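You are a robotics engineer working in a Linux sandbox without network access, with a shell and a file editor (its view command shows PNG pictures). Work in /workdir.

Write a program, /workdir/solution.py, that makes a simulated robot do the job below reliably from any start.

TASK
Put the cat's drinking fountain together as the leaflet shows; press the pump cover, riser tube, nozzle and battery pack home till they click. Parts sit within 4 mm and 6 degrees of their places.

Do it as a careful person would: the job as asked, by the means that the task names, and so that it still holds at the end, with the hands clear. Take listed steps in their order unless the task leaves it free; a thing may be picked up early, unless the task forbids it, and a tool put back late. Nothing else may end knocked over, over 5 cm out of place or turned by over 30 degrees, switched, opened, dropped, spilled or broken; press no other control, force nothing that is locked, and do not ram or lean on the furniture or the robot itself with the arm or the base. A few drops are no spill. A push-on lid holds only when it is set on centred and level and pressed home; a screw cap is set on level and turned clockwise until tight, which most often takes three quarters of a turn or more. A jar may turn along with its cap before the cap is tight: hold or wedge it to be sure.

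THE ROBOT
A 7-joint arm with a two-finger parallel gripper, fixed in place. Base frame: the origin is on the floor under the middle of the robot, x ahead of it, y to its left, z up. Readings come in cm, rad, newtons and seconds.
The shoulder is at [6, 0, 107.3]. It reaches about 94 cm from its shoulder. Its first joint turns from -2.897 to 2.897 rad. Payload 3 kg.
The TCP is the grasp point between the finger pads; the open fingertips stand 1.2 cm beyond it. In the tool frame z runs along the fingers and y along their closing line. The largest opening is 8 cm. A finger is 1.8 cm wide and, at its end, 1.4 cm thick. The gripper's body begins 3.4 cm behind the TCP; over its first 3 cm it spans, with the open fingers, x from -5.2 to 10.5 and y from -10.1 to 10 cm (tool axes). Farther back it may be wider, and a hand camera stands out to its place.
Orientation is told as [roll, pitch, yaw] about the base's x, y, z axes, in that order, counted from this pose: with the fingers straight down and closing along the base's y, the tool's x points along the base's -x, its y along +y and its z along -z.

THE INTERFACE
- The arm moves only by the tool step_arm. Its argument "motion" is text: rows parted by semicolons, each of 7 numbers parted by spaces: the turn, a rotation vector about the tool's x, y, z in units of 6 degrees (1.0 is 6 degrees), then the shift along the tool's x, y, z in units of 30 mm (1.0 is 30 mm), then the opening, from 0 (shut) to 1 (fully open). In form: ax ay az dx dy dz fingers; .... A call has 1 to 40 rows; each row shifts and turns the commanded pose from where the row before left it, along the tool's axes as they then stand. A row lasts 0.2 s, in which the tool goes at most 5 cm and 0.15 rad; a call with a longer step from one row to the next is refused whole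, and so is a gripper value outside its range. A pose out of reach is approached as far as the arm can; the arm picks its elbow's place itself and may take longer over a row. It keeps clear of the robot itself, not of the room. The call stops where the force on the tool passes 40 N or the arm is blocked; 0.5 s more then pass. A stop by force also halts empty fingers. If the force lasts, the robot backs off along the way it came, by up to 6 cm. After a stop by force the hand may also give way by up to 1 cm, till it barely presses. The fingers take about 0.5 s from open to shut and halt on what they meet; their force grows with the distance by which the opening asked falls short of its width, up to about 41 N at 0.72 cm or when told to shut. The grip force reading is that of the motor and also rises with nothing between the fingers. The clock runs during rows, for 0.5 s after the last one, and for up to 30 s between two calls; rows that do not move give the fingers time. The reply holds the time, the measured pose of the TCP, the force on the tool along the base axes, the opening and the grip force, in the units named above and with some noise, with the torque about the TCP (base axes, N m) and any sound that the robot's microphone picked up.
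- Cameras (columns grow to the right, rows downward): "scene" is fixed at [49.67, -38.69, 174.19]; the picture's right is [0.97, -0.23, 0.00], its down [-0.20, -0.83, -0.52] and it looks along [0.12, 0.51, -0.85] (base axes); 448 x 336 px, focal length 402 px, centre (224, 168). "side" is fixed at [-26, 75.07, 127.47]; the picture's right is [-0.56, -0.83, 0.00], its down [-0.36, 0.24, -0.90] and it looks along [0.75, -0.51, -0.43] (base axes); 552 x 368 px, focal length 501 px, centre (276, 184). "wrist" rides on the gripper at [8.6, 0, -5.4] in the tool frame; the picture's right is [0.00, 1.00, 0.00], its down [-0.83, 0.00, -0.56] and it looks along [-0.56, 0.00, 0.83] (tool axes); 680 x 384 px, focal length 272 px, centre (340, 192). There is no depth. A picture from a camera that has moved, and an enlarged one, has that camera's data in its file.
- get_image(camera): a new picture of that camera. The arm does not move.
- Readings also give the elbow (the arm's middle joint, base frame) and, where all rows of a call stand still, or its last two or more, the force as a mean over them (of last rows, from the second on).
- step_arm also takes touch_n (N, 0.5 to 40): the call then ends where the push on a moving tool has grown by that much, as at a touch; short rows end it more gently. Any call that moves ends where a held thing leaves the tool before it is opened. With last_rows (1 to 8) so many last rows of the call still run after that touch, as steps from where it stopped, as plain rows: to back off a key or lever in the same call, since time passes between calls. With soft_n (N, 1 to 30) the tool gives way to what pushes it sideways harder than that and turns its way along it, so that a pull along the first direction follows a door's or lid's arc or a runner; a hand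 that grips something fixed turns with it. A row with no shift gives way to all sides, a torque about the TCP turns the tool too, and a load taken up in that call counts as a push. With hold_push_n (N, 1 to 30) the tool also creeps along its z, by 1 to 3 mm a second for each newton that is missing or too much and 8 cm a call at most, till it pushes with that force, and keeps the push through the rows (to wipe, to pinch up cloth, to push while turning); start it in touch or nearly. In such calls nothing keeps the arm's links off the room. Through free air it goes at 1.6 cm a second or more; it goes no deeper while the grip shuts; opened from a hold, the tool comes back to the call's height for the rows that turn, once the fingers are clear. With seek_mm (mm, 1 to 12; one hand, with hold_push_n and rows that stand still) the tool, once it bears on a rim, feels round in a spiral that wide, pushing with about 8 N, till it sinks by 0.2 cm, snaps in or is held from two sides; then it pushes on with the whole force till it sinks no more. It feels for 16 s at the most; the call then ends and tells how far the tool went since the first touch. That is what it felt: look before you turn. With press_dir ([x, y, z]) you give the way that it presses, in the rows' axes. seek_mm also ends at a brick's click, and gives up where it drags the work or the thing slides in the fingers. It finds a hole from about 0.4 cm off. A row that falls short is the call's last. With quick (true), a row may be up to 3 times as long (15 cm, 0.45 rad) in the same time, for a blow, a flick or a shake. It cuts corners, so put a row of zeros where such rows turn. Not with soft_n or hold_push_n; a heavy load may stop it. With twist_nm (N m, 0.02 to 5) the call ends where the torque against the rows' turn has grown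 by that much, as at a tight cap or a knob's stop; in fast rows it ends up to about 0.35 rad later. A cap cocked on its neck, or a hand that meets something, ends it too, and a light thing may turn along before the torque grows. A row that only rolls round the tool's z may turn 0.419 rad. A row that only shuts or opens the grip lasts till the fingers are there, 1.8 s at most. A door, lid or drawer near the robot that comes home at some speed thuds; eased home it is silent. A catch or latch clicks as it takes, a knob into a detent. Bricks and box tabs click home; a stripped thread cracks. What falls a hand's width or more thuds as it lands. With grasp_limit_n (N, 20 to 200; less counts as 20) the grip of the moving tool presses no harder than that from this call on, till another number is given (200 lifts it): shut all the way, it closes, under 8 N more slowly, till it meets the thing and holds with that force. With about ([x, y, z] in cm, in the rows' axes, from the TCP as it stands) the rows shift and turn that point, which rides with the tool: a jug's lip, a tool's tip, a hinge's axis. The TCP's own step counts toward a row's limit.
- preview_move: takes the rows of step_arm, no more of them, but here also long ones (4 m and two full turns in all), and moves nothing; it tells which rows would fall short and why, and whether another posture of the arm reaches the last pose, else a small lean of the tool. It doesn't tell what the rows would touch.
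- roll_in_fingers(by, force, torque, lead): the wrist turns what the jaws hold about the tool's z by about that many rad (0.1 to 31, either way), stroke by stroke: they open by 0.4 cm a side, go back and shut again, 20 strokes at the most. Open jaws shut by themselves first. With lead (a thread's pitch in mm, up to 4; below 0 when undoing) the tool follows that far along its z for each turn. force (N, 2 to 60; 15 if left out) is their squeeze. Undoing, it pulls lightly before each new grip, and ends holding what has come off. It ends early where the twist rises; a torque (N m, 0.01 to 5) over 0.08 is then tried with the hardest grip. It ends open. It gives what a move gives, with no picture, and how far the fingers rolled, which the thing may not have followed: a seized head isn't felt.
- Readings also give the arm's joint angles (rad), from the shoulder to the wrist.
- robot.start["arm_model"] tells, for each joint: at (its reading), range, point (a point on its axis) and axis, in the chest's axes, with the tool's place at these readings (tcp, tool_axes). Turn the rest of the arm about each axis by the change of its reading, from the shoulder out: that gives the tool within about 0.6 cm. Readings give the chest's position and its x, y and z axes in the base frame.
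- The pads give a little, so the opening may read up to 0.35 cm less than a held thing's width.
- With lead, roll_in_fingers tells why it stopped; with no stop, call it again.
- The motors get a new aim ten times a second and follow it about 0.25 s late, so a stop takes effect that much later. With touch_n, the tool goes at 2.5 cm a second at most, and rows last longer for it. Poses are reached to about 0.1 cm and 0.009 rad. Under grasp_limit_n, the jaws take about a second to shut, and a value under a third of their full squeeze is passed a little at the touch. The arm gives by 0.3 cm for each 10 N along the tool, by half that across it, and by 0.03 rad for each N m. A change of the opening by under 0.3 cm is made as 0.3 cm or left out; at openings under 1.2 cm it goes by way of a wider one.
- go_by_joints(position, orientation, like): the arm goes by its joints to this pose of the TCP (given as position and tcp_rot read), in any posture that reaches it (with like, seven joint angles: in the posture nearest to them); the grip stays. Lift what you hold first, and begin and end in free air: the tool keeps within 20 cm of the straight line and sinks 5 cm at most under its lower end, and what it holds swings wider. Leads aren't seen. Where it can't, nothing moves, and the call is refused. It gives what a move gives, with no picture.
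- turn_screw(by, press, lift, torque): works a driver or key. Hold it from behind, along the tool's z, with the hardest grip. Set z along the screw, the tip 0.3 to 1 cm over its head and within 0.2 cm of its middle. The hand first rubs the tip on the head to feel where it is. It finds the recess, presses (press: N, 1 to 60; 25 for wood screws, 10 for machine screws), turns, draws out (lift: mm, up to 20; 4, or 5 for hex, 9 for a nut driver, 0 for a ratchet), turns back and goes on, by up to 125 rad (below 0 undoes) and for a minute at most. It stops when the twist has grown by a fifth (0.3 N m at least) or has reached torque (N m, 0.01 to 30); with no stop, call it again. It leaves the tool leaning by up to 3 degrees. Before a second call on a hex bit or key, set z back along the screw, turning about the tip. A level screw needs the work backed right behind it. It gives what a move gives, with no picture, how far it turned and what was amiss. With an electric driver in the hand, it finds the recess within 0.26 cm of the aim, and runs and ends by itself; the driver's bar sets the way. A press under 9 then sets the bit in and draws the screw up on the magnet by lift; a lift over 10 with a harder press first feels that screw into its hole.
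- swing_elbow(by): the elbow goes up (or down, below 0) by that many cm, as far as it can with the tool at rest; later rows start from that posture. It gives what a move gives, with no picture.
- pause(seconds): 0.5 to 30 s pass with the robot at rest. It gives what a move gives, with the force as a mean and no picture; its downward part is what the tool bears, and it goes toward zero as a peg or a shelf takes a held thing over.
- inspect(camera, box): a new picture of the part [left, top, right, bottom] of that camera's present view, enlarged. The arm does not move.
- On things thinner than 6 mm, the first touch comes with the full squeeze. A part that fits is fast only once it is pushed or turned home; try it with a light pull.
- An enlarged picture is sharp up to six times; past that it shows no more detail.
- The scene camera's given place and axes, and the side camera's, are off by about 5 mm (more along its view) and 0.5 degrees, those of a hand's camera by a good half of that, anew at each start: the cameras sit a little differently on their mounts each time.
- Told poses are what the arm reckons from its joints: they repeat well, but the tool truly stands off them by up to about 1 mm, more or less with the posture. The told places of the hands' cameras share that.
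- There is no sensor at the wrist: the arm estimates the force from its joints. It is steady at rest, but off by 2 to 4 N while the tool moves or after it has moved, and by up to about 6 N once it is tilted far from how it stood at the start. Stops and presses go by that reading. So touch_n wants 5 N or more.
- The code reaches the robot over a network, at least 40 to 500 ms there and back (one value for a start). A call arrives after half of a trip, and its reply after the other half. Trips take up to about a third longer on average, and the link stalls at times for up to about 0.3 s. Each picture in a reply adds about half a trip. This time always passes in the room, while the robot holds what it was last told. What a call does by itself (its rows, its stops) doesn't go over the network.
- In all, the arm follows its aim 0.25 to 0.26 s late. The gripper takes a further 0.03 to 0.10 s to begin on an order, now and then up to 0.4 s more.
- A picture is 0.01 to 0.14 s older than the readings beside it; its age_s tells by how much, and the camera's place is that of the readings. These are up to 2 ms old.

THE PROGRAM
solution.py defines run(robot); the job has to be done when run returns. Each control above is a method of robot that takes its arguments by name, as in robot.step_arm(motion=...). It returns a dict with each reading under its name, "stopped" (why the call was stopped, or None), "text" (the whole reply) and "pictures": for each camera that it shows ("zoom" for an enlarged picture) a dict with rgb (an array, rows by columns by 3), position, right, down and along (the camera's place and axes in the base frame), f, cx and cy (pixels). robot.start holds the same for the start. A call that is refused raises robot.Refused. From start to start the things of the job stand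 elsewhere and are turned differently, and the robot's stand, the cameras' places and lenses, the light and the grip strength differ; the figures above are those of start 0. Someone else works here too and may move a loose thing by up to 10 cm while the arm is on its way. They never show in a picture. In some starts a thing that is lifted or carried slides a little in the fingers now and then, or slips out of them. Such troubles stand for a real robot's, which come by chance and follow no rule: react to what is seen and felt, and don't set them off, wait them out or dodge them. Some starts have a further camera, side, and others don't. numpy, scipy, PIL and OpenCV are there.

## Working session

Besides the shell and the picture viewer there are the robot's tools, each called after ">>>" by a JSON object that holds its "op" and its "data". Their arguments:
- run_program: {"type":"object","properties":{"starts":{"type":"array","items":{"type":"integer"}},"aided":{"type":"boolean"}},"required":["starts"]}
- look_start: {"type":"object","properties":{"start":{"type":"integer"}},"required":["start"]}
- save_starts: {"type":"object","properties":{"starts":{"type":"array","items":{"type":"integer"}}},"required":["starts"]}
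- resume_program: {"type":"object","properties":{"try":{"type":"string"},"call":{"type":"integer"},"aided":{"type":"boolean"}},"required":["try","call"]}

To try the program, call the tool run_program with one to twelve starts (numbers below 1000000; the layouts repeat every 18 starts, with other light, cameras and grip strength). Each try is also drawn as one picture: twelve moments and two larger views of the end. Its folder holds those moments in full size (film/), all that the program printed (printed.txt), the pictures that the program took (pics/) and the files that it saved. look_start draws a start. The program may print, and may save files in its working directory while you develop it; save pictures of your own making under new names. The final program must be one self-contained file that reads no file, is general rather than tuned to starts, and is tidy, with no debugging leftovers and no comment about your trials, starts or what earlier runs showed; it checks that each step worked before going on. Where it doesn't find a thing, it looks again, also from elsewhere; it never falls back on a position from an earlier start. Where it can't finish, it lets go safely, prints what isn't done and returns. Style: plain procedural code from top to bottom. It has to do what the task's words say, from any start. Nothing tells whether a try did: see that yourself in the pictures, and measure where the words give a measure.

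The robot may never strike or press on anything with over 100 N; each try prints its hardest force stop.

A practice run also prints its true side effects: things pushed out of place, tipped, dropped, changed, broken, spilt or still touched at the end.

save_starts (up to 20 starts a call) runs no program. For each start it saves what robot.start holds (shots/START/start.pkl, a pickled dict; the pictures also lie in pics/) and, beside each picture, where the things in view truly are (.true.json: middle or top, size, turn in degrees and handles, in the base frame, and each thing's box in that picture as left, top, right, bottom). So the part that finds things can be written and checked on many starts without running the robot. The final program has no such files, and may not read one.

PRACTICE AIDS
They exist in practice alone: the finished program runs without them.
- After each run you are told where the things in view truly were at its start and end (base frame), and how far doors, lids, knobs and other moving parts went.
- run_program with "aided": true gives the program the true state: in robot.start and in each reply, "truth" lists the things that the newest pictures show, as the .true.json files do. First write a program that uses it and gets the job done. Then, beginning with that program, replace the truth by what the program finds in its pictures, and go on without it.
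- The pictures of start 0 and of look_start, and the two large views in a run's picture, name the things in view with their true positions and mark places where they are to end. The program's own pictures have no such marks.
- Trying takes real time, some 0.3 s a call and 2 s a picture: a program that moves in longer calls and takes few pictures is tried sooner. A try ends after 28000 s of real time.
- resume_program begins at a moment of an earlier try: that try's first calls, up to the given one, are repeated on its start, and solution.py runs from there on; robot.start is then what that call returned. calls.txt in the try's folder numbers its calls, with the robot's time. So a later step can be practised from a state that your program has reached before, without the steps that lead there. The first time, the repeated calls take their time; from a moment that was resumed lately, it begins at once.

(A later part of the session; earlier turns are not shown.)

```bash
cd /workdir && cat src/g_look.py
```

```text
# ---------------------------------------------------------------- looking

def camera_of(raw):
    axes = Rotation.from_matrix(np.array([raw['right'], raw['down'], raw['along']]).T)
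    return pose(raw['position'], axes.as_rotvec())


def picture(points=None):
    """A wrist picture, enlarged round these points if any are given."""
    if points is None:
        raw = job.robot.get_image(camera='wrist')['pictures']['wrist']
    else:
        lens = job.robot.start['pictures']['wrist']
        size = np.array(lens['rgb'].shape[1::-1])
        whole = SimpleNamespace(pose=job.tool @ inv(job.offset) @ job.mount @ job.mount_error,
                                f=lens['f'], centre=np.array([lens['cx'], lens['cy']]))
        pixels = np.clip(project(whole, points), 0, size)
        half = size * np.clip((np.ptp(pixels, axis=0) / size).max() * 0.5, 0.1, 0.5)
        middle = np.clip((pixels.min(0) + pixels.max(0)) / 2, half, size - half)
        box = [int(v) for v in np.r_[middle - half, middle + half]]
        raw = job.robot.inspect(camera='wrist', box=box)['pictures']['zoom']
    tool = camera_of(raw) @ inv(job.mount) @ job.offset
    boxes = [SimpleNamespace(low=low, high=high, section=None) for low, high in fingers(job.width)]
    pic = SimpleNamespace(rgb=raw['rgb'], pose=camera_of(raw) @ job.mount_error, f=raw['f'], tool=tool, width=job.width,
                          centre=np.array([raw['cx'], raw['cy']]) - 0.5, size=np.array(raw['rgb'].shape[1::-1]),
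                          fingers=(boxes, tool))
    find_edges(pic)
    return pic


def around(kind, T, margin):
    """Points that enclose a thing with a margin, to frame a picture of it."""
    points = apply(T, SHAPES[kind][0].points[::3])
    return np.vstack([points + margin * side for side in ring(1, 0, 4)])


def look_at(point, distance, lean=-0.45, rolls=(0.0, 0.8, -0.8)):
    """Aim the wrist camera at a point from as near as can be to the given lean and roll of the hand."""
    poses, costs = [], []
    for roll in rolls:
        for other in lean + np.arange(-3, 7) * 0.14:
            T = hand_at((0, 0, 0), bearing(point) + roll, other)
            poses.append(shifted(T, point - apply(T @ job.mount, distance * UP[None])[0]))
            costs.append(3 * abs(other - lean) + 0.5 * abs(roll - rolls[0]))
    poses = np.array(poses)
    costs += risk(relief(), shifted(poses, -2 * UP), 8) + 0.2 * np.maximum(32 - norm(poses[:, :2, 3] - job.shoulder[:2], axis=1), 0)
    best = cheapest(poses, costs)
    if best is None:
        raise RuntimeError('there is no way to look there')
    travel(poses[best])


def named(kind):
    return next(thing for thing in job.things if thing.kind == kind)


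def centre_of(kind):
    return (SHAPES[kind][0].low + SHAPES[kind][0].high) / 2


def middle_of(thing):
    return apply(thing.pose, centre_of(thing.kind)[None])[0]


def lowest(kind, poses):
    return apply(poses, SHAPES[kind][0].points[::2])[..., 2].min(-1)


def others_than(*things):
    return [(SHAPES[other.kind], other.pose) for other in job.things
            if other.pose is not None and not any(other is thing for thing in (*things, job.held))]


def overview(point, distance=42):
    look_at(point, distance)
    pic = picture()
    find_colours(pic)
    return pic


def views_of(point, distance, radius=None):
    """Pictures of a place from up to three sides, enlarged round it if a radius is given."""
    pics = []
    for rolls in ((-1.5, -1.0, -0.5), (0.0, 0.3, -0.3), (1.7, 1.1, 0.55)):
        try:
            look_at(point, distance, 0.0, rolls)
        except RuntimeError as trouble:
            print('A view was left out: %s.' % trouble)
            continue
        pics.append(picture(None if radius is None else point + np.vstack([np.eye(3), -np.eye(3)]) * radius))
    return pics


def sightings(pics, kind):
    """Where the pictures show a thing of this kind, the surest place first."""
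    rest = inv(LYING.get(kind, np.eye(4)))
    seen = sorted((found for pic in pics for found in spot(pic, kind)), key=lambda found: -found[0])
    places = []
    while seen:
        same = [norm((T @ rest - seen[0][1] @ rest)[:3, 3]) < 1.5 for _, T in seen]
        scores = [score for (score, _), alike in zip(seen, same) if alike] + [0]
        if scores[0] > 0.42:
            places.append((scores[0] + 0.25 * scores[1], seen[0][1]))
        seen = [found for found, alike in zip(seen, same) if not alike]
    return [T for _, T in sorted(places, key=lambda place: -place[0])]


def blank_leaflet(pic):
    if job.leaflet is not None:
        blank(pic, apply(job.leaflet, leaflet_points((-1.03, 1.03), (-0.01, 1))))


def blank_fountain(pic):
    blank(pic, apply(named('bowl').pose, np.vstack([ring(8.7, 0, 24), ring(8.8, 8.4, 24)])))
    if named('holder').pose is not None:
        blank(pic, apply(named('holder').pose, corners((-2, -3, 0), (2, 3, 3.9))))
    blank_leaflet(pic)


def take_stock(pics):
    """Note where the pictures show the loose things, and mark those that they show as seen."""
    for pic in pics:
        blank_fountain(pic)
    for thing in job.things:
        thing.seen = False
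    for kind in list(LOOKS)[1:]:
        loose = [thing for thing in job.things if thing.kind == kind and not thing.fitted]
        places = [SimpleNamespace(kind=kind, pose=T) for T in sightings(pics, kind)] if loose else []
        for other in (thing for thing in job.things if thing.seen):
            reach = LOOKS[other.kind][2] + 0.5 * min(LOOKS[kind][2], 2)
            places = [place for place in places if norm((middle_of(place) - middle_of(other))[:2]) > reach]
        for limit in (2.5, 14, np.inf):
            for thing in (thing for thing in loose if not thing.seen):
                old = None if thing.pose is None else middle_of(thing)
                in_view = old is not None and any(share(pic, pic.clear, old + ring(2, 0)) > 0.9 for pic in pics)
                if (limit == 14 and not in_view) or (limit == np.inf) != (old is None):
                    continue
                near = [place for place in places if old is None or norm(middle_of(place) - old) < limit]
                if near:
                    reverse = kind == 'battery' and old is not None and near[0].pose[:3, 2] @ thing.pose[:3, 2] < 0
                    thing.pose, thing.seen = near[0].pose @ END_FOR_END if reverse else near[0].pose, True
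                    places = [place for place in places if place is not near[0]]


def find_bowl():
    """Find the bowl, beginning in the direction in which the scene camera sees the table."""
    for radius, turn in ((55, 0), (66, -0.25), (66, 0.25), (44, 0.3), (44, -0.3), (55, 0.6), (55, -0.6)):
        places = sightings([overview(on_table(radius, job.toward + turn))], 'bowl')
        if places:
            named('bowl').pose, job.middle = places[0], places[0][:3, 3]
            return
    raise RuntimeError('the bowl is not to be seen')


def find_leaflet():
    """Find the leaflet, which stands at the back of the table, behind the parts."""
    toward = (job.toward + bearing(job.middle)) / 2
    for radius, turn, apart in ((69, 0, 0.19), (76, 0, 0.25), (69, 0.25, 0.15), (69, -0.25, 0.15)):
        pics = [overview(on_table(radius, toward + turn + side)) for side in (-apart, apart)]
        for pic in pics:
            blank_fountain(pic)
        T, score = leaflet_in(pics, on_table(77, toward + turn))
        if score > 0.8:
            job.leaflet = T
            return
    raise RuntimeError('the leaflet is not to be seen')


def calibrate():
    """Look at the bowl from four sides to learn how the camera truly sits, then at the open fingers."""
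    bowl = named('bowl')
    pics, terms, sums = [], [np.diag(1 / np.array([9, 9, 0.1, 0.4, 0.4, 0.4, 0.005, 0.005, 0.005]))], [np.zeros(9)]
    for roll, lean, distance in ((-1.5, -0.1, 23), (0, -0.5, 28), (0, -0.05, 20), (1.55, -0.1, 23), (3.1, -0.15, 22)):
        look_at(bowl.pose[:3, 3] + 5 * UP, distance, lean, (roll,))
        pics.append(picture(around('bowl', bowl.pose, 3)))
        T, quality = fit(pics[-1:], SHAPES['bowl'], bowl.pose, (1.5, 1.5, 1.5, 0.02, 0.02, 0), frame=shifted(bowl.pose, 7 * UP))
        for height in (1, 8.4) if quality > 0.45 else ():
            seen, axes = apply(T, height * UP[None])[0], pics[-1].pose[:3, :3]
            terms.append(np.c_[np.eye(3), -axes, np.cross(np.eye(3), seen - pics[-1].pose[:3, 3]) @ axes] / 0.05)
            sums.append((seen - height * UP - bowl.pose[:3, 3]) / 0.05)
    answer = np.linalg.lstsq(np.vstack(terms), np.concatenate(sums), rcond=None)[0]
    if len(terms) < 7 or (np.vstack(terms) @ answer - np.concatenate(sums)).std() > 3:
        raise RuntimeError('the bowl could not be measured')
    job.table += answer[2]
    bowl.pose = shifted(bowl.pose, answer[:3])
    job.mount_error = pose(answer[3:6], answer[6:])
    for pic in pics:
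        pic.pose = pic.pose @ job.mount_error
    find_holder(pics)
    pic = picture(apply(job.tool, corners((-1.3, -6, -1), (1.3, 6, 1.5))))
    pic.fingers = ((), pic.tool)
    T, quality = fit([pic], FINGER_EDGES, pic.tool, (0.25, 0.25, 0.25, 0, 0, 0), frame=pic.tool)
    if quality > 0.5:
        job.offset = inv(pic.tool) @ T
        job.aim, job.tool = job.aim @ job.offset, job.tool @ job.offset


def find_holder(pics):
    """Turn the bowl's pose till the battery holder on its side is where the pictures show it."""
    bowl, turns = named('bowl'), np.arange(0, 2 * np.pi, 0.015)
    scores = np.zeros(len(turns))
    for part in np.array_split(np.arange(len(turns)), 30):
        poses = pose(np.tile(bowl.pose[:3, 3], (len(part), 1)), turns[part, None] * UP) @ HOLDER
        for pic in pics:
            points, tangents = shown(pic, SHAPES['holder'], poses[len(part) // 2], [(SHAPES['bowl'], bowl.pose)])
            if len(points):
                scores[part] += len(points) * (match(pic, points, tangents, poses, 2.0) - 0.2)
    bowl.pose = pose(bowl.pose[:3, 3], turns[scores.argmax()] * UP)
    named('holder').pose = bowl.pose @ HOLDER


def check_bowl():
    """Look whether the bowl still stands where it did; if not, find it again, with all that is in it."""
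    bowl = named('bowl')
    top, before = named('dish') if named('dish').fitted else bowl, bowl.pose
    pic = overview(middle_of(top), 38)
    T, quality = fit([pic], SHAPES[top.kind], top.pose, (0.8, 0.8, 0, 0, 0, 0), others_than(top))
    if quality > 0.35 and norm((T - top.pose)[:3, 3]) < 0.3:
        return
    T = fit([pic], SHAPES[top.kind][:1], top.pose, (11, 11, 0, 0, 0, 0))[0]
    pics = views_of(np.r_[T[:2, 3], job.table + 5], 24, 13)
    T, quality = fit(pics, SHAPES[top.kind][:1], T, (1.5, 1.5, 0, 0, 0, 0))
    if quality > 0.35 and norm((T - top.pose)[:3, 3]) > 0.2:
        bowl.pose = shifted(before, (T - top.pose)[:3, 3])
        find_holder(pics)
        for thing in job.things:
            if thing.fitted and thing.kind in STEPS:
                thing.pose = bowl.pose @ inv(before) @ thing.pose


def survey():
    """Look the table over in front of the leaflet; for what is still missing, look again from nearer by."""
    wide = [(x, -24, 42) for x in (-36, -12, 12, 36)]
    close = [(x, y, 30) for x, y in ((38, -36), (13, -36), (-13, -36), (-38, -36), (-38, -10), (-13, -10), (13, -10), (38, -10))]
    pics = []
    for views in (wide, close):
        for x, y, distance in views:
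            try:
                pics.append(overview(apply(job.leaflet, np.array([[x, y, 0]]))[0], distance))
            except RuntimeError as trouble:
                print('A view was left out: %s.' % trouble)
        take_stock(pics)
        if all(thing.pose is not None for thing in job.things if thing.kind in STEPS):
            break
    job.views += [SimpleNamespace(pose=pic.pose, f=pic.f, centre=pic.centre, size=pic.size, table=pic.masks['table'])
                  for pic in pics]


def turn_basket(pic, T, others):
    """The basket's pose, turned so that its pockets lie where the picture shows them."""
    points, tangents = outline(pic.pose[:3, 3], SHAPES['basket'][1:], T, others)
    poses = T @ pose(np.zeros((140, 3)), np.arange(-70, 70)[:, None] * 0.015 * UP)
    return poses[match(pic, points, tangents, poses, 3.0).argmax()]


def patch_end(pic, T):
    """+1 if the battery's black patch shows at its top, -1 if at its foot, 0 if neither end shows well."""
    for sign, z in ((1, 6.2), (-1, 0)):
        face = apply(T, patch(0.35, 0.9, z))
        toward = pic.pose[:3, 3] - face[0]
        if sign * toward @ T[:3, 2] > 0.25 * norm(toward) and visible(pic, face, others_than(named('battery'))).mean() > 0.7:
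            red, green, _ = np.median(pic.rgb[lookup(pic.rgb, project(pic, face))], 0) + 3.0
            return sign if green < 1.35 * red else -sign
    return 0


def measure(thing, reach, enough=0.3):
    """Measure a thing that rests as it is thought to, within reach cm. Returns whether it is there."""
    kind, others = thing.kind, others_than(thing)
    pic = picture(around(kind, thing.pose, reach))
    turning = TURNING.get(kind, 0.0 if tilt_of(thing.pose) < 0.15 else 0.2) if tilt_of(thing.pose) < FALLEN else 0.2
    guesses, pivot = [thing.pose], pose(middle_of(thing))
    if kind == 'riser' and tilt_of(thing.pose) > FALLEN:
        guesses.append(pivot @ pose(turn=np.pi * UP) @ inv(pivot) @ thing.pose)
    if kind == 'basket':
        rim = fit([pic], SHAPES[kind][:1], thing.pose, (reach, reach, 0, 0, 0, 0), others)[0]
        guesses = [turn_basket(pic, rim, ())]
    T, quality = max((fit([pic], SHAPES[kind], T, (reach, reach, 0, 0, 0, turning), others, pivot) for T in guesses),
                     key=lambda result: result[1])
    if quality > enough:
        thing.pose = T @ END_FOR_END if kind == 'battery' and patch_end(pic, T) < 0 else T
    return quality > enough


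def confirm(thing):
    """Look for a part that rests in the usual way at or near its last place. Returns whether it is there."""
    for _ in range(2):
        before = middle_of(thing)
        pic = overview(before, 32 if LOOKS[thing.kind][2] > 7 else 28)
        if tilt_of(thing.pose) > FALLEN or thing.kind not in LYING:
            take_stock([pic])
        if norm(middle_of(thing) - before) < 4:
            break
    return measure(thing, 1.2, 0.38)


def colour_peaks(pics, thing, near):
    """Up to three points round a place where the pictures agree that there is something of a part's colour."""
    colour, _, radius = LOOKS[thing.kind]
    grid = np.mgrid[-14:14:0.5, -14:14:0.5, 0.7:13:0.5].reshape(3, -1).T + (*near[:2], job.table)
    shares = []
    for pic in pics:
        pic.clear[:] = True
        blank_leaflet(pic)
        for other in job.things:
            confusing = not other.fitted and (LOOKS[other.kind][2] < 7 or thing.kind in ('impeller', 'riser'))
            if other is not thing and other.pose is not None and (confusing or other.kind in ('holder', 'filter')):
                blank(pic, around(other.kind, other.pose, 0.5))
        mask = pic.masks[colour] | pic.masks['black' if thing.kind == 'impeller' else colour]
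        blurred = cv2.GaussianBlur(np.float32(mask & pic.clear), (0, 0), 0.5 * radius * pic.f / norm(pic.pose[:3, 3] - near))
        pixels = project(pic, grid)
        shares.append(blurred[lookup(blurred, pixels)] * in_frame(pic, pixels))
    shares = np.sort(shares, axis=0)
    scores, peaks = shares[-1] * shares[-2] * (0.3 + shares[0]), []
    while len(peaks) < 3 and scores.max() > 0.012:
        peaks.append(grid[scores.argmax()])
        scores[norm(grid - peaks[-1], axis=1) < 2 + 1.5 * radius] = 0
    return peaks


def pose_in(pics, thing, point, reach):
    """The pose, however tilted, that best explains these pictures of a part with its middle near a point."""
    kind, others, centre = thing.kind, others_than(thing), centre_of(thing.kind)
    shape = SHAPES[kind][:1] if kind == 'basket' else SHAPES[kind]
    steepest = {'basket': 1.0, 'dish': 1.0, 'filter': 1.6, 'sleeve': 1.6, 'battery': 1.6}.get(kind, 3.2)
    shifts = np.random.default_rng(0).uniform(-reach, reach, (700, 3))
    blur = 0.17 * reach * pics[0].f / norm(pics[0].pose[:3, 3] - point)
    trials = []
    for tilt in np.arange(0, steepest, np.pi / 10):
        for yaw in np.linspace(0, 2 * np.pi, 20 if kind == 'battery' else int(1.5 + 19 * np.sin(tilt)), endpoint=False):
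            for spin in {'impeller': (0, np.pi / 6), 'battery': (0, np.pi / 2)}.get(kind, (0,)):
                T = pose(point, yaw * UP) @ pose(turn=(0, tilt, 0)) @ pose(-centre, spin * UP)
                poses = shifted(T, np.maximum(shifts, (-reach, -reach, job.table - lowest(kind, T))))
                scores = sum((match(*view, poses, blur) for view in outlines(pics, shape, T, others, 50)), np.zeros(len(poses)))
                trials.append((scores.max(), poses[scores.argmax()]))
    results, spin = [], 0.3 if kind in ('impeller', 'battery') else 0
    for _, T in trials[:1] + sorted(trials[1:], key=lambda trial: -trial[0])[:9]:
        for size in (0.4 * reach, 0.15):
            T, quality = fit(pics, shape, T, (size, size, size, 0.2, 0.2, spin), others, T @ pose(centre))
        count = sum(len(points) for _, points, _ in outlines(pics, shape, T, others))
        results.append((np.sqrt(count) * (quality - 0.2), T, quality))
    return max(results, key=lambda result: result[0])[1:]


def examine(thing, point, reach):
    """Look closely from three sides at what may be a part, and note how it lies. Returns whether it is that part."""
    kind, radius = thing.kind, LOOKS[thing.kind][2]
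    pics = views_of(point, 19 + 1.2 * radius, 1.3 * radius + reach + 1)
    T, quality = pose_in(pics, thing, point, reach) if len(pics) > 1 else (None, 0)
    if quality < 0.36:
        return False
    if abs(lowest(kind, T) - job.table) < 0.35:
        T = pose(T[:3, 3], heading(T[:3, 0]) * UP) if tilt_of(T) < 0.12 else T
        T = shifted(T, (job.table - lowest(kind, T)) * UP)
    if kind == 'basket':
        T = turn_basket(pics[1], T, others_than(thing))
    thing.pose = T @ END_FOR_END if kind == 'battery' and sum(patch_end(pic, T) for pic in pics) < 0 else T
    return True


def hunt(thing, near):
    """Look for a part round a place, whether it stands, has fallen over or lies on something. Returns whether it is found."""
    pics = views_of(np.r_[near[:2], job.table + 2], 32)
    for pic in pics:
        find_colours(pic)
    thing.pose = None
    take_stock(pics)
    leads = [(middle_of(thing), 1.0)] if thing.seen else []
    if LOOKS[thing.kind][2] > 7:
        leads.append((np.r_[near[:2], job.table + 6], 6.0))
    elif len(pics) > 1:
        leads += [(peak, 0.7 + 0.25 * LOOKS[thing.kind][2]) for peak in colour_peaks(pics, thing, near)]
    if any(examine(thing, point, reach) for point, reach in leads):
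        return True
    thing.pose = None
    return False


def locate(thing):
    """Find a loose part: where it was last seen, near there, by the bowl, or else anywhere on the table."""
    if thing.pose is not None:
        thing.last_seen = middle_of(thing)
        if examine(thing, thing.last_seen, 1.0) if thing.astray else confirm(thing):
            return True
    if thing.last_seen is not None and (hunt(thing, thing.last_seen) or hunt(thing, middle_of(named('bowl')))):
        return True
    survey()
    places = [] if thing.pose is None else [middle_of(thing)]
    places += list(apply(job.leaflet, np.array([(x, y, 0) for x in (-12, 12, -36, 36) for y in (-34, -12)])))
    return any(hunt(thing, place) for place in places if norm((place - job.shoulder)[:2]) < 90)
```

```bash
cd /workdir && cat src/h_job.py; cat dbg.py; cat build.py
```

```text
# ---------------------------------------------------------------- picking up and putting down

def grip_at(tip, yaw, lean, place=(0, 0)):
    """The hand with its pads centred over a place and the lowest corner of its fingertips at a height."""
    T = hand_at((*place, tip + 0.9 * np.cos(lean) + 0.75 * abs(np.sin(lean))), yaw, lean)
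    return T @ pose((0, 0, -0.3))


def rest_for(kind, hold):
    """How a part so held can be set on the table with the hand clear of it: standing if it can be, else lying."""
    leans = np.arange(-1.5, 1.0, 0.02)
    hands = pose(np.zeros((len(leans), 3)), leans[:, None] * (0, -1, 0)) @ DOWN
    parts = hands @ hold
    floor, tilts = lowest(kind, parts), np.arccos(np.clip(parts[:, 2, 2], -1, 1))
    middles = apply(parts, centre_of(kind)[None])[:, 0]
    lying = middles[:, 2] - floor + 0.5 * tilts + 3 * np.maximum(tilts - 1.6, 0) + 0.05 * abs(leans)
    costs = np.where(tilts < (0.13 if kind in ('impeller', 'riser', 'battery') else 0.5), tilts, 10 + lying)
    costs += 100 * np.maximum(floor + 0.55 - apply(hands, box_points(HAND_BOXES, 99))[..., 2].min(1), 0)
    costs += 100 * np.maximum(floor - 0.05 - apply(hands, box_points(fingers(2), 99))[..., 2].min(1), 0)
    best = costs.argmin()
    if tilts[best] < 0.04:
        return pose(turn=heading(parts[best, :3, 0]) * UP)
    return shifted(parts[best], -np.r_[middles[best, :2], floor[best]])


def grips_on_fallen(thing, onward):
    """Ways to hold a part that has fallen over: those that let it be turned upward, or those that only move it."""
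    kind, T = thing.kind, thing.pose
    floor, length = lowest(kind, T), 2 * centre_of(kind)[2]
    waist, width = WAISTS[kind]
    upturned = tilt_of(T) > 2.6
    closing = T[:3, 1] if upturned else np.cross(UP, T[:3, 2])
    width = 2.0 if kind == 'battery' and abs(closing @ T[:3, 1]) < 0.7 else width
    if upturned:
        ways = [(length - waist, 0, 0, width)] if kind == 'battery' else [(waist, k * np.pi / 6, 0, width) for k in range(6)]
    elif onward:
        ways = [(waist, 0, 0, width)]
    else:
        ways = [(along, 0, skew, width) for along in (length / 2 + np.array([0, -1.5, 1.5]) if kind in LYING else [waist])
                for skew in np.arange(-7, 8) * 0.15 if abs(skew) < (1.1 if kind == 'riser' else 0.35)]
        ways += [(length / 2, np.pi / 2, 0, length)] if kind == 'battery' else []
    leans = np.arange(-1.35, 0.9, 0.1) if onward else (0, -0.25, 0.25, -0.5, -0.7)
    lifts, grips = (0, 0.4, 0.8) if width > 4.2 else (0, 0.4), []
    for along, side, skew, across in ways:
        point = apply(T, along * UP[None])[0]
        for flip, lean, lift in product((0, np.pi), leans, lifts):
            tip = max(floor + 0.14, point[2] + 0.3 - 0.9 * np.cos(lean) - 0.75 * abs(np.sin(lean))) + lift
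            grip = inv(T) @ grip_at(tip, heading(closing) + np.pi / 2 + side + skew + flip, lean, point[:2])
            cost = 3 * lift + 3 * abs(skew) + (abs(lean - 0.25) if onward else 2 * abs(lean) + 0.3 * abs(along - length / 2))
            tilt = tilt_of(rest_for(kind, inv(grip))) if onward else 0
            if tilt < tilt_of(T) - 0.7:
                grips.append((grip, (across + 1.8 * abs(np.sin(skew))) / np.cos(skew) + 1.7, across, cost + 8 * tilt))
    return grips


def grips_for(thing, onward):
    """Ways to hold a part as (hand pose in its frame, opening, width, cost).

    Those that lead onward let a standing part be fitted and a fallen one be stood up; the others only move it.
    """
    kind = thing.kind
    if tilt_of(thing.pose) > FALLEN and kind in WAISTS:
        return grips_on_fallen(thing, onward)
    tip, width = GRIPS[kind][0 if onward else 1]
    yaws = np.linspace(0, 2 * np.pi, {'battery': 2, 'riser': 12}.get(kind, 24), endpoint=False)
    leans = (0, 0.15, -0.15, 0.3, -0.3, 0.45, -0.45, -0.6, -0.75)
    if onward:
        leans = leans[:7] if kind in ('basket', 'filter', 'dish', 'flower') else leans[:5] if kind == 'battery' else (0,)
    return [(grip_at(tip, yaw, lean), width + 1.5, width, 4 * abs(lean) + 10 * abs(thing.pose[2, :3] @ level(yaw + np.pi / 2)))
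            for yaw, lean in product(yaws, leans)]


def seat_of(thing):
    """The pose in which a part belongs, on the part that takes it as that was last measured."""
    mate, height, entry = STEPS[thing.kind]
    T = named(mate).pose
    if thing.kind == 'filter':
        place = apply(T, POCKETS)[sum(other.fitted for other in job.things if other.kind == 'filter')]
    else:
        place = apply(T, (job.table + height + entry - T[2, 3]) * UP[None])[0]
    return pose((*place[:2], job.table + height), heading(named('holder').pose[:3, 0]) * UP)


def seatings(thing, grip, maps):
    """The turns in which a part so held may go onto its seat: the hand's poses, the turns and their costs.

    The riser has twelve flats, which have to be in line with those in the basket's hub.
    """
    count, first = {'basket': (3, 0), 'battery': (2, 0), 'riser': (12, 0.5)}.get(thing.kind, (24, 0))
    turns = pose(np.zeros((count, 3)), (np.arange(count)[:, None] + first) * 2 * np.pi / count * UP)
    seat, entry = seat_of(thing), STEPS[thing.kind][2]
    hands = seat @ turns @ grip
    short = np.maximum(0.15 - headroom(maps[0], hands, HAND).min(1), 0)
    costs = risk(maps, shifted(hands, short[:, None] * UP)) + np.where(short < 1.1, 2.5 * short, np.inf)
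    costs += strain(shifted(hands, (entry + 3) * UP))
    if thing.kind == 'filter':
        askew = abs(hands[:, :3, 1] @ level(heading(seat[:3, 3] - named('basket').pose[:3, 3])))
        costs += np.where(askew < 0.3, 2 * askew, np.inf)
    for index in np.flatnonzero(np.isfinite(costs)) if thing.kind in ('filter', 'battery') else ():
        eye = (hands[index] @ job.mount)[:3, 3] + (entry + 1) * UP
        costs[index] += 2 * hidden(apply(seat, ring(2.0, entry + 1)), eye, others_than(thing)).mean()
    return hands, turns, costs


def out_of_sight(thing, hand):
    """The share of a part that other things hide from the camera of a hand at this pose."""
    points = apply(thing.pose, SHAPES[thing.kind][0].points[::10])
    return hidden(points, (hand @ job.mount)[:3, 3], others_than(thing)).mean()


def choose_grip(thing, onward):
    """The best grip on a part that keeps the hand clear of everything and the part in view, or None."""
    grips, maps = grips_for(thing, onward), relief(thing)
    if not grips:
        return None
    hands = thing.pose @ np.array([grip[0] for grip in grips])
    openings = np.minimum([grip[1] for grip in grips], 8)
    costs = np.array([grip[3] for grip in grips]) + job.random.uniform(0, 0.7 * thing.mishaps, len(grips))
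    for opening in set(openings):
        costs[openings == opening] += risk(maps, hands[openings == opening], opening)
    order = np.argsort(costs)
    costs[order[40:]] = np.inf
    for index in order[:40][np.isfinite(costs[order[:40]])]:
        costs[index] += 4 * out_of_sight(thing, shifted(hands[index], 5 * UP))
        if onward and tilt_of(thing.pose) < FALLEN:
            costs[index] += seatings(thing, grips[index][0], maps)[2].min()
    best = cheapest(hands, costs, 5)
    return None if best is None else grips[best][:3]


def find_flats():
    """Grip the standing riser afresh in small turns till the pads lie on two of its flats, where it is thinnest."""
    step = 0.105 * np.sign(hand_values(job.aim)[6] - 0.785)
    widths = [job.width]
    while len(widths) < 5 or (job.width > min(widths) + 0.005 and len(widths) < 11):
        set_fingers(2.0)
        send([job.aim @ pose(turn=step * UP)])
        set_fingers(0)
        widths.append(job.width)


def pick(thing, grip, opening, width):
    """Look at a part once more from just above it and take it. Returns False if it lies the other way round."""
    before = thing.pose
    job.opening = min(opening, 8)
    travel(shifted(before @ grip, 5 * UP))
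    if out_of_sight(thing, job.tool) < 0.5 and not measure(thing, 0.8):
        thing.pose, thing.last_seen = None, middle_of(thing)
        raise RuntimeError('it is no longer where it was')
    if (thing.pose[:3, 2] @ before[:3, 2]) < 0.9:
        return False
    goal = thing.pose @ grip
    move(shifted(goal, 3 * UP))
    if lower(goal, 0.5, 7) > 0.3:
        raise RuntimeError('the hand met something on its way down')
    set_fingers(FOAM_OPENING if thing.kind == 'sleeve' else 0)
    slack = 1.1 if thing.kind == 'sleeve' or opening > width + 2 else 0.5
    if abs(job.width - (width - 0.15)) > slack or job.squeeze < 0.7:
        raise RuntimeError('the fingers missed it')
    hold = inv(job.tool) @ thing.pose
    swing = np.cross(hold[:3, 2], (0, 1, 0))
    if width < 6:
        hold = pose(turn=-np.arcsin(hold[1, 2]) * swing / norm(swing)) @ hold
    hold[1, 3] -= apply(hold, centre_of(thing.kind)[None])[0, 1]
    job.held, job.hold, thing.width = thing, hold, width
    if thing.kind == 'riser' and tilt_of(thing.pose) < 0.1:
        find_flats()
    return True


def measure_hold(more=np.zeros((0, 3))):
    """Measure how the part now sits in the fingers. Returns the picture, which also shows the further points, or None."""
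    kind = job.held.kind
    turning = TURNING.get(kind, 0) if abs(job.hold[2, 2]) > 0.85 else 0.1
    squash = np.diag([1, job.width / job.held.width if kind == 'sleeve' else 1, 1, 1])
    for wide in (1, 3):
        pic = picture(np.vstack([around(kind, job.tool @ job.hold, 0.7 * wide), more]))
        reach, spread = np.array([(0.5, 0.1, 0.7, 0.02, 0.2), (0.2, 0.05, 0.2, 0.01, 0.06)]) * wide
        T, quality = fit([pic], SHAPES[kind], pic.tool @ squash @ job.hold, (*reach, turning), (),
                         pic.tool @ pose((0, 0, 0.6)), (*spread, turning))
        if quality > 0.28:
            hold = inv(pic.tool @ squash) @ T
            job.hold = pose(hold[:3, 3], turn_of(hold))
            return pic
    return None


def let_go():
    """Open the fingers a little, then lift the hand straight off the part."""
    thing, job.held = job.held, None
    thing.pose = job.tool @ job.hold
    set_fingers(max(job.width + 1.3, thing.width + 1))
    rise(2.5, 1.0)
    rise(4)


def bare(points):
    """Whether each point has been seen to be bare table."""
    return np.any([share(view, view.table, points[..., None, :]) > 0 for view in job.views], 0)


def put_down():
    """Set the held part on a free spot of the table, standing if the grip allows it."""
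    thing = job.held
    maps, radius, rest = relief(thing), LOOKS[thing.kind][2], rest_for(thing.kind, job.hold)
    spots = np.array([on_table(r, job.toward + a) for r in np.arange(34, 68, 3.0) for a in np.arange(-1.5, 1.5, 3.5 / r)])
    rings = spots[:, None] + np.vstack([ring(r, 0, 16) for r in np.arange(0.5, radius + 3, 1.0)])
    free = (maps[1][lookup(maps[1], cells(rings))].max(1) == 0) & (bare(rings[:, -16:]).mean(1) > 0.9)
    spots = spots[free & (norm(spots - named('bowl').pose[:3, 3], axis=1) > 20)]
    spots = spots[np.argsort(norm(spots - job.tool[:3, 3], axis=1))]
    places = np.array([pose(spot, (bearing(spot) + turn) * UP) @ rest for spot in spots[::1 + len(spots) // 40]
                       for turn in np.arange(12) * np.pi / 6]).reshape(-1, 4, 4)
    if not len(places):
        raise RuntimeError('there is no free spot on the table')
    hands = places @ inv(job.hold)
    costs = risk(maps, hands, thing.width + 1.5) + 0.02 * norm(places[:, :3, 3] - job.tool[:3, 3], axis=1)
    for grip, opening, _, _ in sorted(grips_for(SimpleNamespace(kind=thing.kind, pose=rest), True), key=lambda g: g[3])[:1]:
        costs += np.minimum(risk(maps, shifted(places @ grip, 0.5 * UP), opening), 10)
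    facing = (hands[:, :2, 2] * level(heading((hands[:, :3, 3] - job.shoulder).T))[:, :2]).sum(1)
    costs += np.where(hands[:, 2, 2] > -0.6, 2 * (1 + facing), 0)
    best = cheapest(hands, costs, 4)
    if best is None:
        raise RuntimeError('no free spot on the table can be reached')
    travel(shifted(hands[best], 3 * UP), feeling=True)
    measured = measure_hold() is not None
    goal = places[best] @ inv(job.hold)
    lower(shifted(goal, 1.0 * UP), 0.5)
    lower(shifted(goal, (-0.25 if measured else -1.5) * UP), 0.15)
    let_go()
    thing.pose, thing.astray = places[best], not measured or tilt_of(rest) > 0


# ---------------------------------------------------------------- fitting the parts

def line_up(thing, turn, height, aside):
    """Hold the part over its seat, measuring both in one picture, till they are in line."""
    mate = named(STEPS[thing.kind][0])
    for _ in range(3):
        pic = measure_hold(apply(seat_of(thing), ring(2.6, STEPS[thing.kind][2])))
        if pic is None or tilt_of(pic.tool @ job.hold) > 0.25:
            raise RuntimeError('it is not in the fingers as it should be')
        others = others_than(mate) + [(SHAPES[thing.kind], pic.tool @ job.hold)]
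        turning = TURNING.get(mate.kind, 0)
        if thing.kind not in ('basket', 'dish'):
            T, quality = fit([pic], SHAPES[mate.kind], mate.pose, (0.4, 0.4, 0, 0, 0, turning), others,
                             spread=(0.1, 0.1, 0, 0, 0, turning))
            if quality < 0.26:
                raise RuntimeError('its seat is not where it was')
            if quality > 0.4:
                mate.pose = T
        goal = shifted(seat_of(thing) @ turn @ inv(job.hold), aside)
        off = (goal @ job.hold - pic.tool @ job.hold)[:2, 3]
        there = norm(off) < 0.12 and norm(turn_of(inv(goal) @ pic.tool)) < 0.02
        move(shifted(goal, height * UP), 1.0)
        if there:
            break
    return goal


def work_down(goal):
    """Ease a part that has caught on the riser past the catch, rocking and twisting it under a firm push."""
    heights = []
    while job.tool[2, 3] > goal[2, 3] + 0.3 and len(heights) < 14:
        heights.append(job.tool[2, 3])
        if len(heights) > 4 and heights[-5] < heights[-1] + 0.1:
            break
        pressed = shifted(goal, max(heights[-1] - goal[2, 3] - min(0.45 + 0.15 * len(heights), 0.9), 0) * UP)
        pivot = pose((pressed @ job.hold)[:3, 3] + UP)
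        turns = (*0.04 * level(len(heights) + np.arange(5) * np.pi / 2), (-1) ** len(heights) * 0.5 * UP, 0 * UP)
        way = [job.aim, pressed] + [pivot @ pose(turn=turn) @ inv(pivot) @ pressed for turn in turns]
        send([T for a, b in zip(way, way[1:]) for T in between(a, b, 0.3, 0.08)] + [pressed] * 2)
        check_hold()
        if job.force[2] < 7:
            lower(goal, 0.2)
    ease_off()


def bring_home(thing, seated):
    """Lower the held part onto its seat, feeling for the way in, and press it till it clicks if it is one that does.

    Returns False if it found no way in and has to be lifted again.
    """
    kind = thing.kind
    floor = max(0.12 - headroom(relief(thing)[0], seated, HAND).min(), 0.05)
    enough = seated[2, 3] + max(floor + 0.25, CLICKS.get(kind, 0))
    lower(shifted(seated, floor * UP), 0.2)
    if kind in ('basket', 'flower'):
        if job.tool[2, 3] > seated[2, 3] + STEPS[kind][2] - 0.25:
            return False
        work_down(shifted(seated, floor * UP))
        return True
    if job.tool[2, 3] > enough and floor < 0.1:
        push(10, seek_mm=3)
        ease_off()
    if job.tool[2, 3] > enough:
        return False
    if kind in CLICKS:
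        for force in (12, 17, 22, 26, 30, 30, 30):
            if not job.clicked:
                push(force)
        ease_off()
    return True


def insert(thing):
    """Carry the held part to its seat, bring it home and let it go."""
    hands, turns, costs = seatings(thing, inv(job.hold), relief(thing))
    entry = STEPS[thing.kind][2]
    best = cheapest(hands, costs, entry + 2)
    if best is None:
        raise RuntimeError('its seat cannot be reached with this grip')
    travel(shifted(hands[best], (entry + 1.5) * UP), feeling=True)
    job.clicked = False
    for aside in np.vstack([np.zeros((2, 3)), ring(0.15, 0, 6)[[0, 3, 1, 4, 2, 5]]]):
        seated = line_up(thing, turns[best], entry + 0.8, aside)
        if bring_home(thing, seated):
            let_go()
            thing.pose = seat_of(thing) @ turns[best]
            return
        rise(entry + 0.8 + seated[2, 3] - job.tool[2, 3], 1.0)
    raise RuntimeError('it would not go in')


def upright_on_seat(thing):
    """The pose on its seat that a part would have in its present turn."""
    return pose(seat_of(thing)[:3, 3], heading(thing.pose[:3, 0]) * UP)


def note_if_home(thing):
    """Count a part as fitted if it has been measured on its seat and, if it is one that clicks, has clicked."""
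    seat = upright_on_seat(thing)
    miss = thing.pose[:3, 3] - seat[:3, 3]
    if norm(miss[:2]) < 0.35 and abs(miss[2]) < 0.35 and tilt_of(thing.pose) < 0.09 and (job.clicked or thing.kind not in CLICKS):
        thing.pose, thing.fitted = shifted(seat, miss * (1, 1, 0)), True
    return thing.fitted


def check_seated(thing):
    """Look whether the part that was just let go sits on its seat, and note exactly where."""
    set_fingers(8)
    pic = picture(around(thing.kind, thing.pose, 1.5))
    shape, others, turning = SHAPES[thing.kind], others_than(thing), TURNING.get(thing.kind, 0)
    thing.pose, quality = fit([pic], shape, thing.pose, (0.4, 0.4, 0.6, 0.1, 0.1, turning), others,
                              spread=(0.2, 0.2, 0.2, 0.03, 0.03, turning))
    if quality < 0.3 or not note_if_home(thing):
        raise RuntimeError('it does not seem to sit home')
    thing.pose = fit([pic], shape, thing.pose, (0.2, 0.2, 0, 0, 0, turning), others)[0]


def advance(thing):
    """Bring a part that has been found one stage nearer to its seat: move it, stand it up, fit it or push it home."""
    miss = thing.pose[:3, 3] - seat_of(thing)[:3, 3]
    entered = norm(miss[:2]) < 0.5 and miss[2] < STEPS[thing.kind][2] - 0.2 and tilt_of(thing.pose) < 0.2
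    fallen = tilt_of(thing.pose) > FALLEN
    onward = choose_grip(thing, True)
    grip = onward or choose_grip(thing, False)
    if grip is None:
        raise RuntimeError('the hand cannot get at it')
    if not pick(thing, *grip):
        return
    if entered:
        seat = upright_on_seat(thing)
        bring_home(thing, seat @ inv(job.hold))
        let_go()
        thing.pose = seat
        check_seated(thing)
    elif onward and not fallen:
        rise(2.5, 1.0)
        insert(thing)
        check_seated(thing)
    else:
        rise(2.5, 1.0)
        rise(4)
        measure_hold()
        put_down()


def put_aside():
    if job.held:
        rise(5, 1.5)
        put_down()


def set_down_here():
    if job.held:
        lower(shifted(job.aim, (job.table + 1.5 - job.aim[2, 3]) * UP), 0.4)
        let_go()


def draw_back():
    job.held = None
    set_fingers(job.width + 1)
    rise(5, 1.5)


def get_clear():
    """After a mishap: put down what the hand still holds, on a free spot or else right below, and lift the hand."""
    for step in (put_aside, set_down_here, draw_back):
        try:
            step()
        except Exception as trouble:
            print('While getting clear: %s.' % trouble)


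def fit_part(thing):
    """Get one part onto its seat, trying afresh after a mishap. Returns whether it is fitted."""
    job.clicked, troubles = False, ['']
    while not thing.fitted and len(troubles) < 15:
        try:
            job.opening = 8
            if troubles[-1]:
                check_bowl()
            if not locate(thing):
                raise RuntimeError('it is not to be found')
            thing.astray = False
            if not note_if_home(thing):
                advance(thing)
            troubles.append('')
        except Exception as trouble:
            print('The %s: %s.' % (thing.kind, trouble))
            troubles.append(str(trouble))
            get_clear()
            thing.mishaps, thing.astray = thing.mishaps + 1, True
        if troubles.count('it is not to be found') == 2 or troubles.count('the hand cannot get at it') == 4:
            break
    return thing.fitted


def begin(robot):
    job.robot, job.offset, job.mount_error, job.clicked = robot, np.eye(4), np.eye(4), False
    note(robot.start)
    job.aim, job.opening, job.held, job.hold = job.tool, 8, None, None
    job.mount = inv(job.tool) @ camera_of(robot.start['pictures']['wrist'])
    job.shoulder = np.add(robot.start['chest position'], robot.start['arm_model']['point'][0])
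    job.table, job.leaflet, job.views, job.random = 74.0, None, [], np.random.default_rng(0)
    kinds = ['bowl', 'holder', 'block'] + [kind for kind in STEPS for _ in range(3 if kind == 'filter' else 1)]
    job.things = [SimpleNamespace(kind=kind, pose=None, last_seen=None, fitted=kind in ('bowl', 'holder'), seen=False,
                                  astray=False, mishaps=0) for kind in kinds]
    scene = camera_of(robot.start['pictures']['scene'])
    job.middle = scene[:3, 3] + scene[:3, 2] * (job.table - scene[2, 3]) / scene[2, 2]
    job.toward = bearing(job.middle)


def get_bearings():
    """Find the bowl and the leaflet and calibrate the camera, starting over if that goes wrong."""
    for _ in range(3):
        try:
            find_bowl()
            if job.leaflet is None:
                find_leaflet()
            calibrate()
            return
        except RuntimeError as trouble:
            print('Looking again: %s.' % trouble)
    raise RuntimeError('the bowl and the leaflet could not be measured')


def run(robot):
    begin(robot)
    parts = [thing for thing in job.things if thing.kind in STEPS]
    try:
        get_bearings()
        survey()
        for thing in parts:
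            if not fit_part(thing):
                break
        rise(8)
    except Exception as trouble:
        print('Stopped: %s.' % trouble)
    left = [thing.kind for thing in parts if not thing.fitted]
    print('Not fitted: %s.' % ', '.join(left) if left else 'The fountain is put together.')


# ---- development logging
import pickle as _pk, time as _tm, traceback as _tb
_N={'cat fountain bowl':'bowl','fountain pump':'pump','impeller':'impeller','pump cover':'cover','foam sleeve':'sleeve','riser tube':'riser','filter basket':'basket','carbon filter':'filter','steel drinking dish':'dish','flower spout':'flower','nozzle':'nozzle','battery pack':'battery','small drying block':'block','fountain leaflet':'leaflet'}
_L=[];_P=[];_S=dict(truth=None,calls=0,stack=[])
def _log(*a): _L.append('%4d %6.1f '%(_S['calls'],_S.get('t',0))+' '*len(_S['stack'])+' '.join(np.array2string(x,precision=2,suppress_small=True,max_line_width=200) if isinstance(x,np.ndarray) else str(x) for x in a))
class _Rob:
    def __init__(s,r): s.r=r;s.start=r.start;s.Refused=r.Refused
    def __getattr__(s,n):
        def f(**k):
            _S['calls']+=1
            try: r=getattr(s.r,n)(**k)
            except s.r.Refused as e: _log('REFUSED',n,str(e)[:200]);raise
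            if r.get('truth') and n in('get_image','inspect'):
                _S['truth']=r['truth']
            if n=='step_arm':
                _S['t']=r['time']
                _log('step',k['motion'].count(';')+1,{a:b for a,b in k.items() if a not in('motion','press_dir')} or '',r['position'],r['tcp_rot'],'F',r['force'],'w',r['width'],r['finger_force'],r.get('heard') or '',(r['stopped'] or '')[:150],r['text'].replace('\n','|')[:260] if 'seek_mm' in k else '','Q',' '.join('%.1f'%v for v in r['joint angles']))
            if n in('go_by_joints','swing_elbow'): _log(n,r['position'],r['tcp_rot'],r['stopped'],'Q',r['joint angles'])
            if n=='preview_move' and 'fall short' in r['text']: _log('preview',r['text'][:260])
            return r
        return f
def _wrap(name):
    g=globals()[name]
    def f(*a,**k):
        _log('>'+name,*[x.kind for x in a if hasattr(x,'kind')]);_S['stack'].append(name)
        try: r=g(*a,**k)
        except RuntimeError as e: _log('!',e);raise
        except Exception as e: _log('!BUG',_tb.format_exc()[-600:].replace('\n','|'));print('BUG',repr(e));raise
        finally: _S['stack'].pop()
        if name=='choose_grip': _log('grip',a[1],None if r is None else (hand_values(a[0].pose@r[0]).round(2).tolist(),r[1:]))
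        if name=='calibrate': _log('cal',job.table,job.mount_error[:3,3],turn_of(job.mount_error)*1000,'offset',job.offset[:3,3],'bowl',named('bowl').pose[:3,3],np.degrees(turn_of(named('bowl').pose)[2]).round(1))
        if name=='survey': _log('stock',[(t.kind,None if t.pose is None else middle_of(t).round(1).tolist()[:2]) for t in job.things])
        if name in('measure','examine','hunt','bring_home'): _log('=',r)
        if name=='leaflet_in': _log('leaflet',r[0][:3,3],np.degrees(heading(r[0][:3,1])).round(),r[1])
        if name=='colour_peaks': _log('peaks',np.array(r))
        return r
    globals()[name]=f
for _n in WRAP: _wrap(_n)
_picture=picture
def picture(*a):
    p=_picture(*a);p.id=len(_P);p.truth=_S['truth']
    _P.append(dict(jpg=cv2.imencode('.png',p.rgb)[1],pose=p.pose,f=p.f,centre=p.centre,tool=p.tool,width=p.width,truth=p.truth,where='/'.join(_S['stack']),fits=[],table=job.table,middle=getattr(job,'middle',None),leaflet=job.leaflet,
        things=[(t.kind,t.pose,t.fitted) for t in job.things],held=job.held and job.held.kind,hold=job.hold,call=_S['calls']));return p
_fit=fit
def fit(pic,shape,T,reach,others=(),frame=None,spread=None):
    R,q=_fit(pic,shape,T,reach,others,frame,spread)
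    if 'pose_in' in _S['stack']: return R,q
    return _report(pic[-1],shape,T,R,q,reach,others,frame,spread)
_pose_in=pose_in
def pose_in(pics,thing,point,reach):
    R,q=_pose_in(pics,thing,point,reach);_P[pics[0].id]['examine']=(thing.kind,[p.id for p in pics],point,reach)
    for p in pics: _report(p,SHAPES[thing.kind],pose(point-centre_of(thing.kind)),R,q,reach,(),None,None,p is not pics[-1])
    return R,q
def _report(pic,shape,T,R,q,reach,others,frame,spread,quiet=False):
    kind=([k for k,v in SHAPES.items() if v[0] is shape[0]]+['fingers'])[0]
    err=''
    if pic.truth and kind in _N.values():
        h={'bowl':8.4,'block':1.6,'battery':6.2}.get(kind) or shape[0].outline[:,1].max()
        c=apply(R,np.array([[0,0,h/2]]))[0];t=[x for x in pic.truth if _N.get(x['name'])==kind]
        if t:
            t=min(t,key=lambda x:norm(x['centre']-c));tc=np.array(t['centre'])-(1.8*level(np.radians(t['yaw'])) if kind=='bowl' else 0)
            err='ERR %s tilt %.1f/%s'%(np.round(c-tc,2).tolist(),np.degrees(tilt_of(R)),t['tilt'])
    F=pic.tool if 'measure_hold' in _S['stack'] or kind=='fingers' else np.eye(4)
    if not quiet: _log('fit#%d'%pic.id,kind,'q%.2f'%q,'d',F[:3,:3].T@(R-T)[:3,3],np.degrees(F[:3,:3].T@turn_of(R@inv(T))).round(1),err)
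    _P[pic.id]['fits'].append(dict(kind=kind,n=len(shape),T0=T,T=R,q=q,reach=reach,frame=frame,spread=spread,others=[(([k for k,v in SHAPES.items() if v is s]+[None])[0],t) for s,t in others]))
    return R,q
_run=run
def run(robot):
    t=_tm.process_time()
    try: _run(_Rob(robot))
    except Exception: print(_tb.format_exc()[-1500:]);_log(_tb.format_exc())
    print('calls',_S['calls'],'pics',len(_P),'cpu %.0f'%(_tm.process_time()-t),'t',_S.get('t'))
    open('log.txt','w').write('\n'.join(_L)+'\n');_pk.dump(_P,open('pics.pkl','wb'))
import glob,sys,re
s=''.join(open(f).read() for f in sorted(glob.glob('/workdir/src/[a-z]_*.py')))
if 'final' not in sys.argv:
    for a in sys.argv[1:]: s+='\n\n'+open(a).read()
    names=[n for n in 'find_bowl calibrate survey locate measure choose_grip pick measure_hold put_down line_up insert press let_go check_seated advance get_clear overview check_bowl find_leaflet leaflet_in hunt examine pose_in colour_peaks confirm work_down bring_home find_flats'.split() if 'def %s('%n in s]
    s+='\nWRAP=%r\n'%names+open('/workdir/dbg.py').read()
open('/workdir/solution.py','w').write(s);compile(s,'s','exec');print(len(s.splitlines()),'lines')
```

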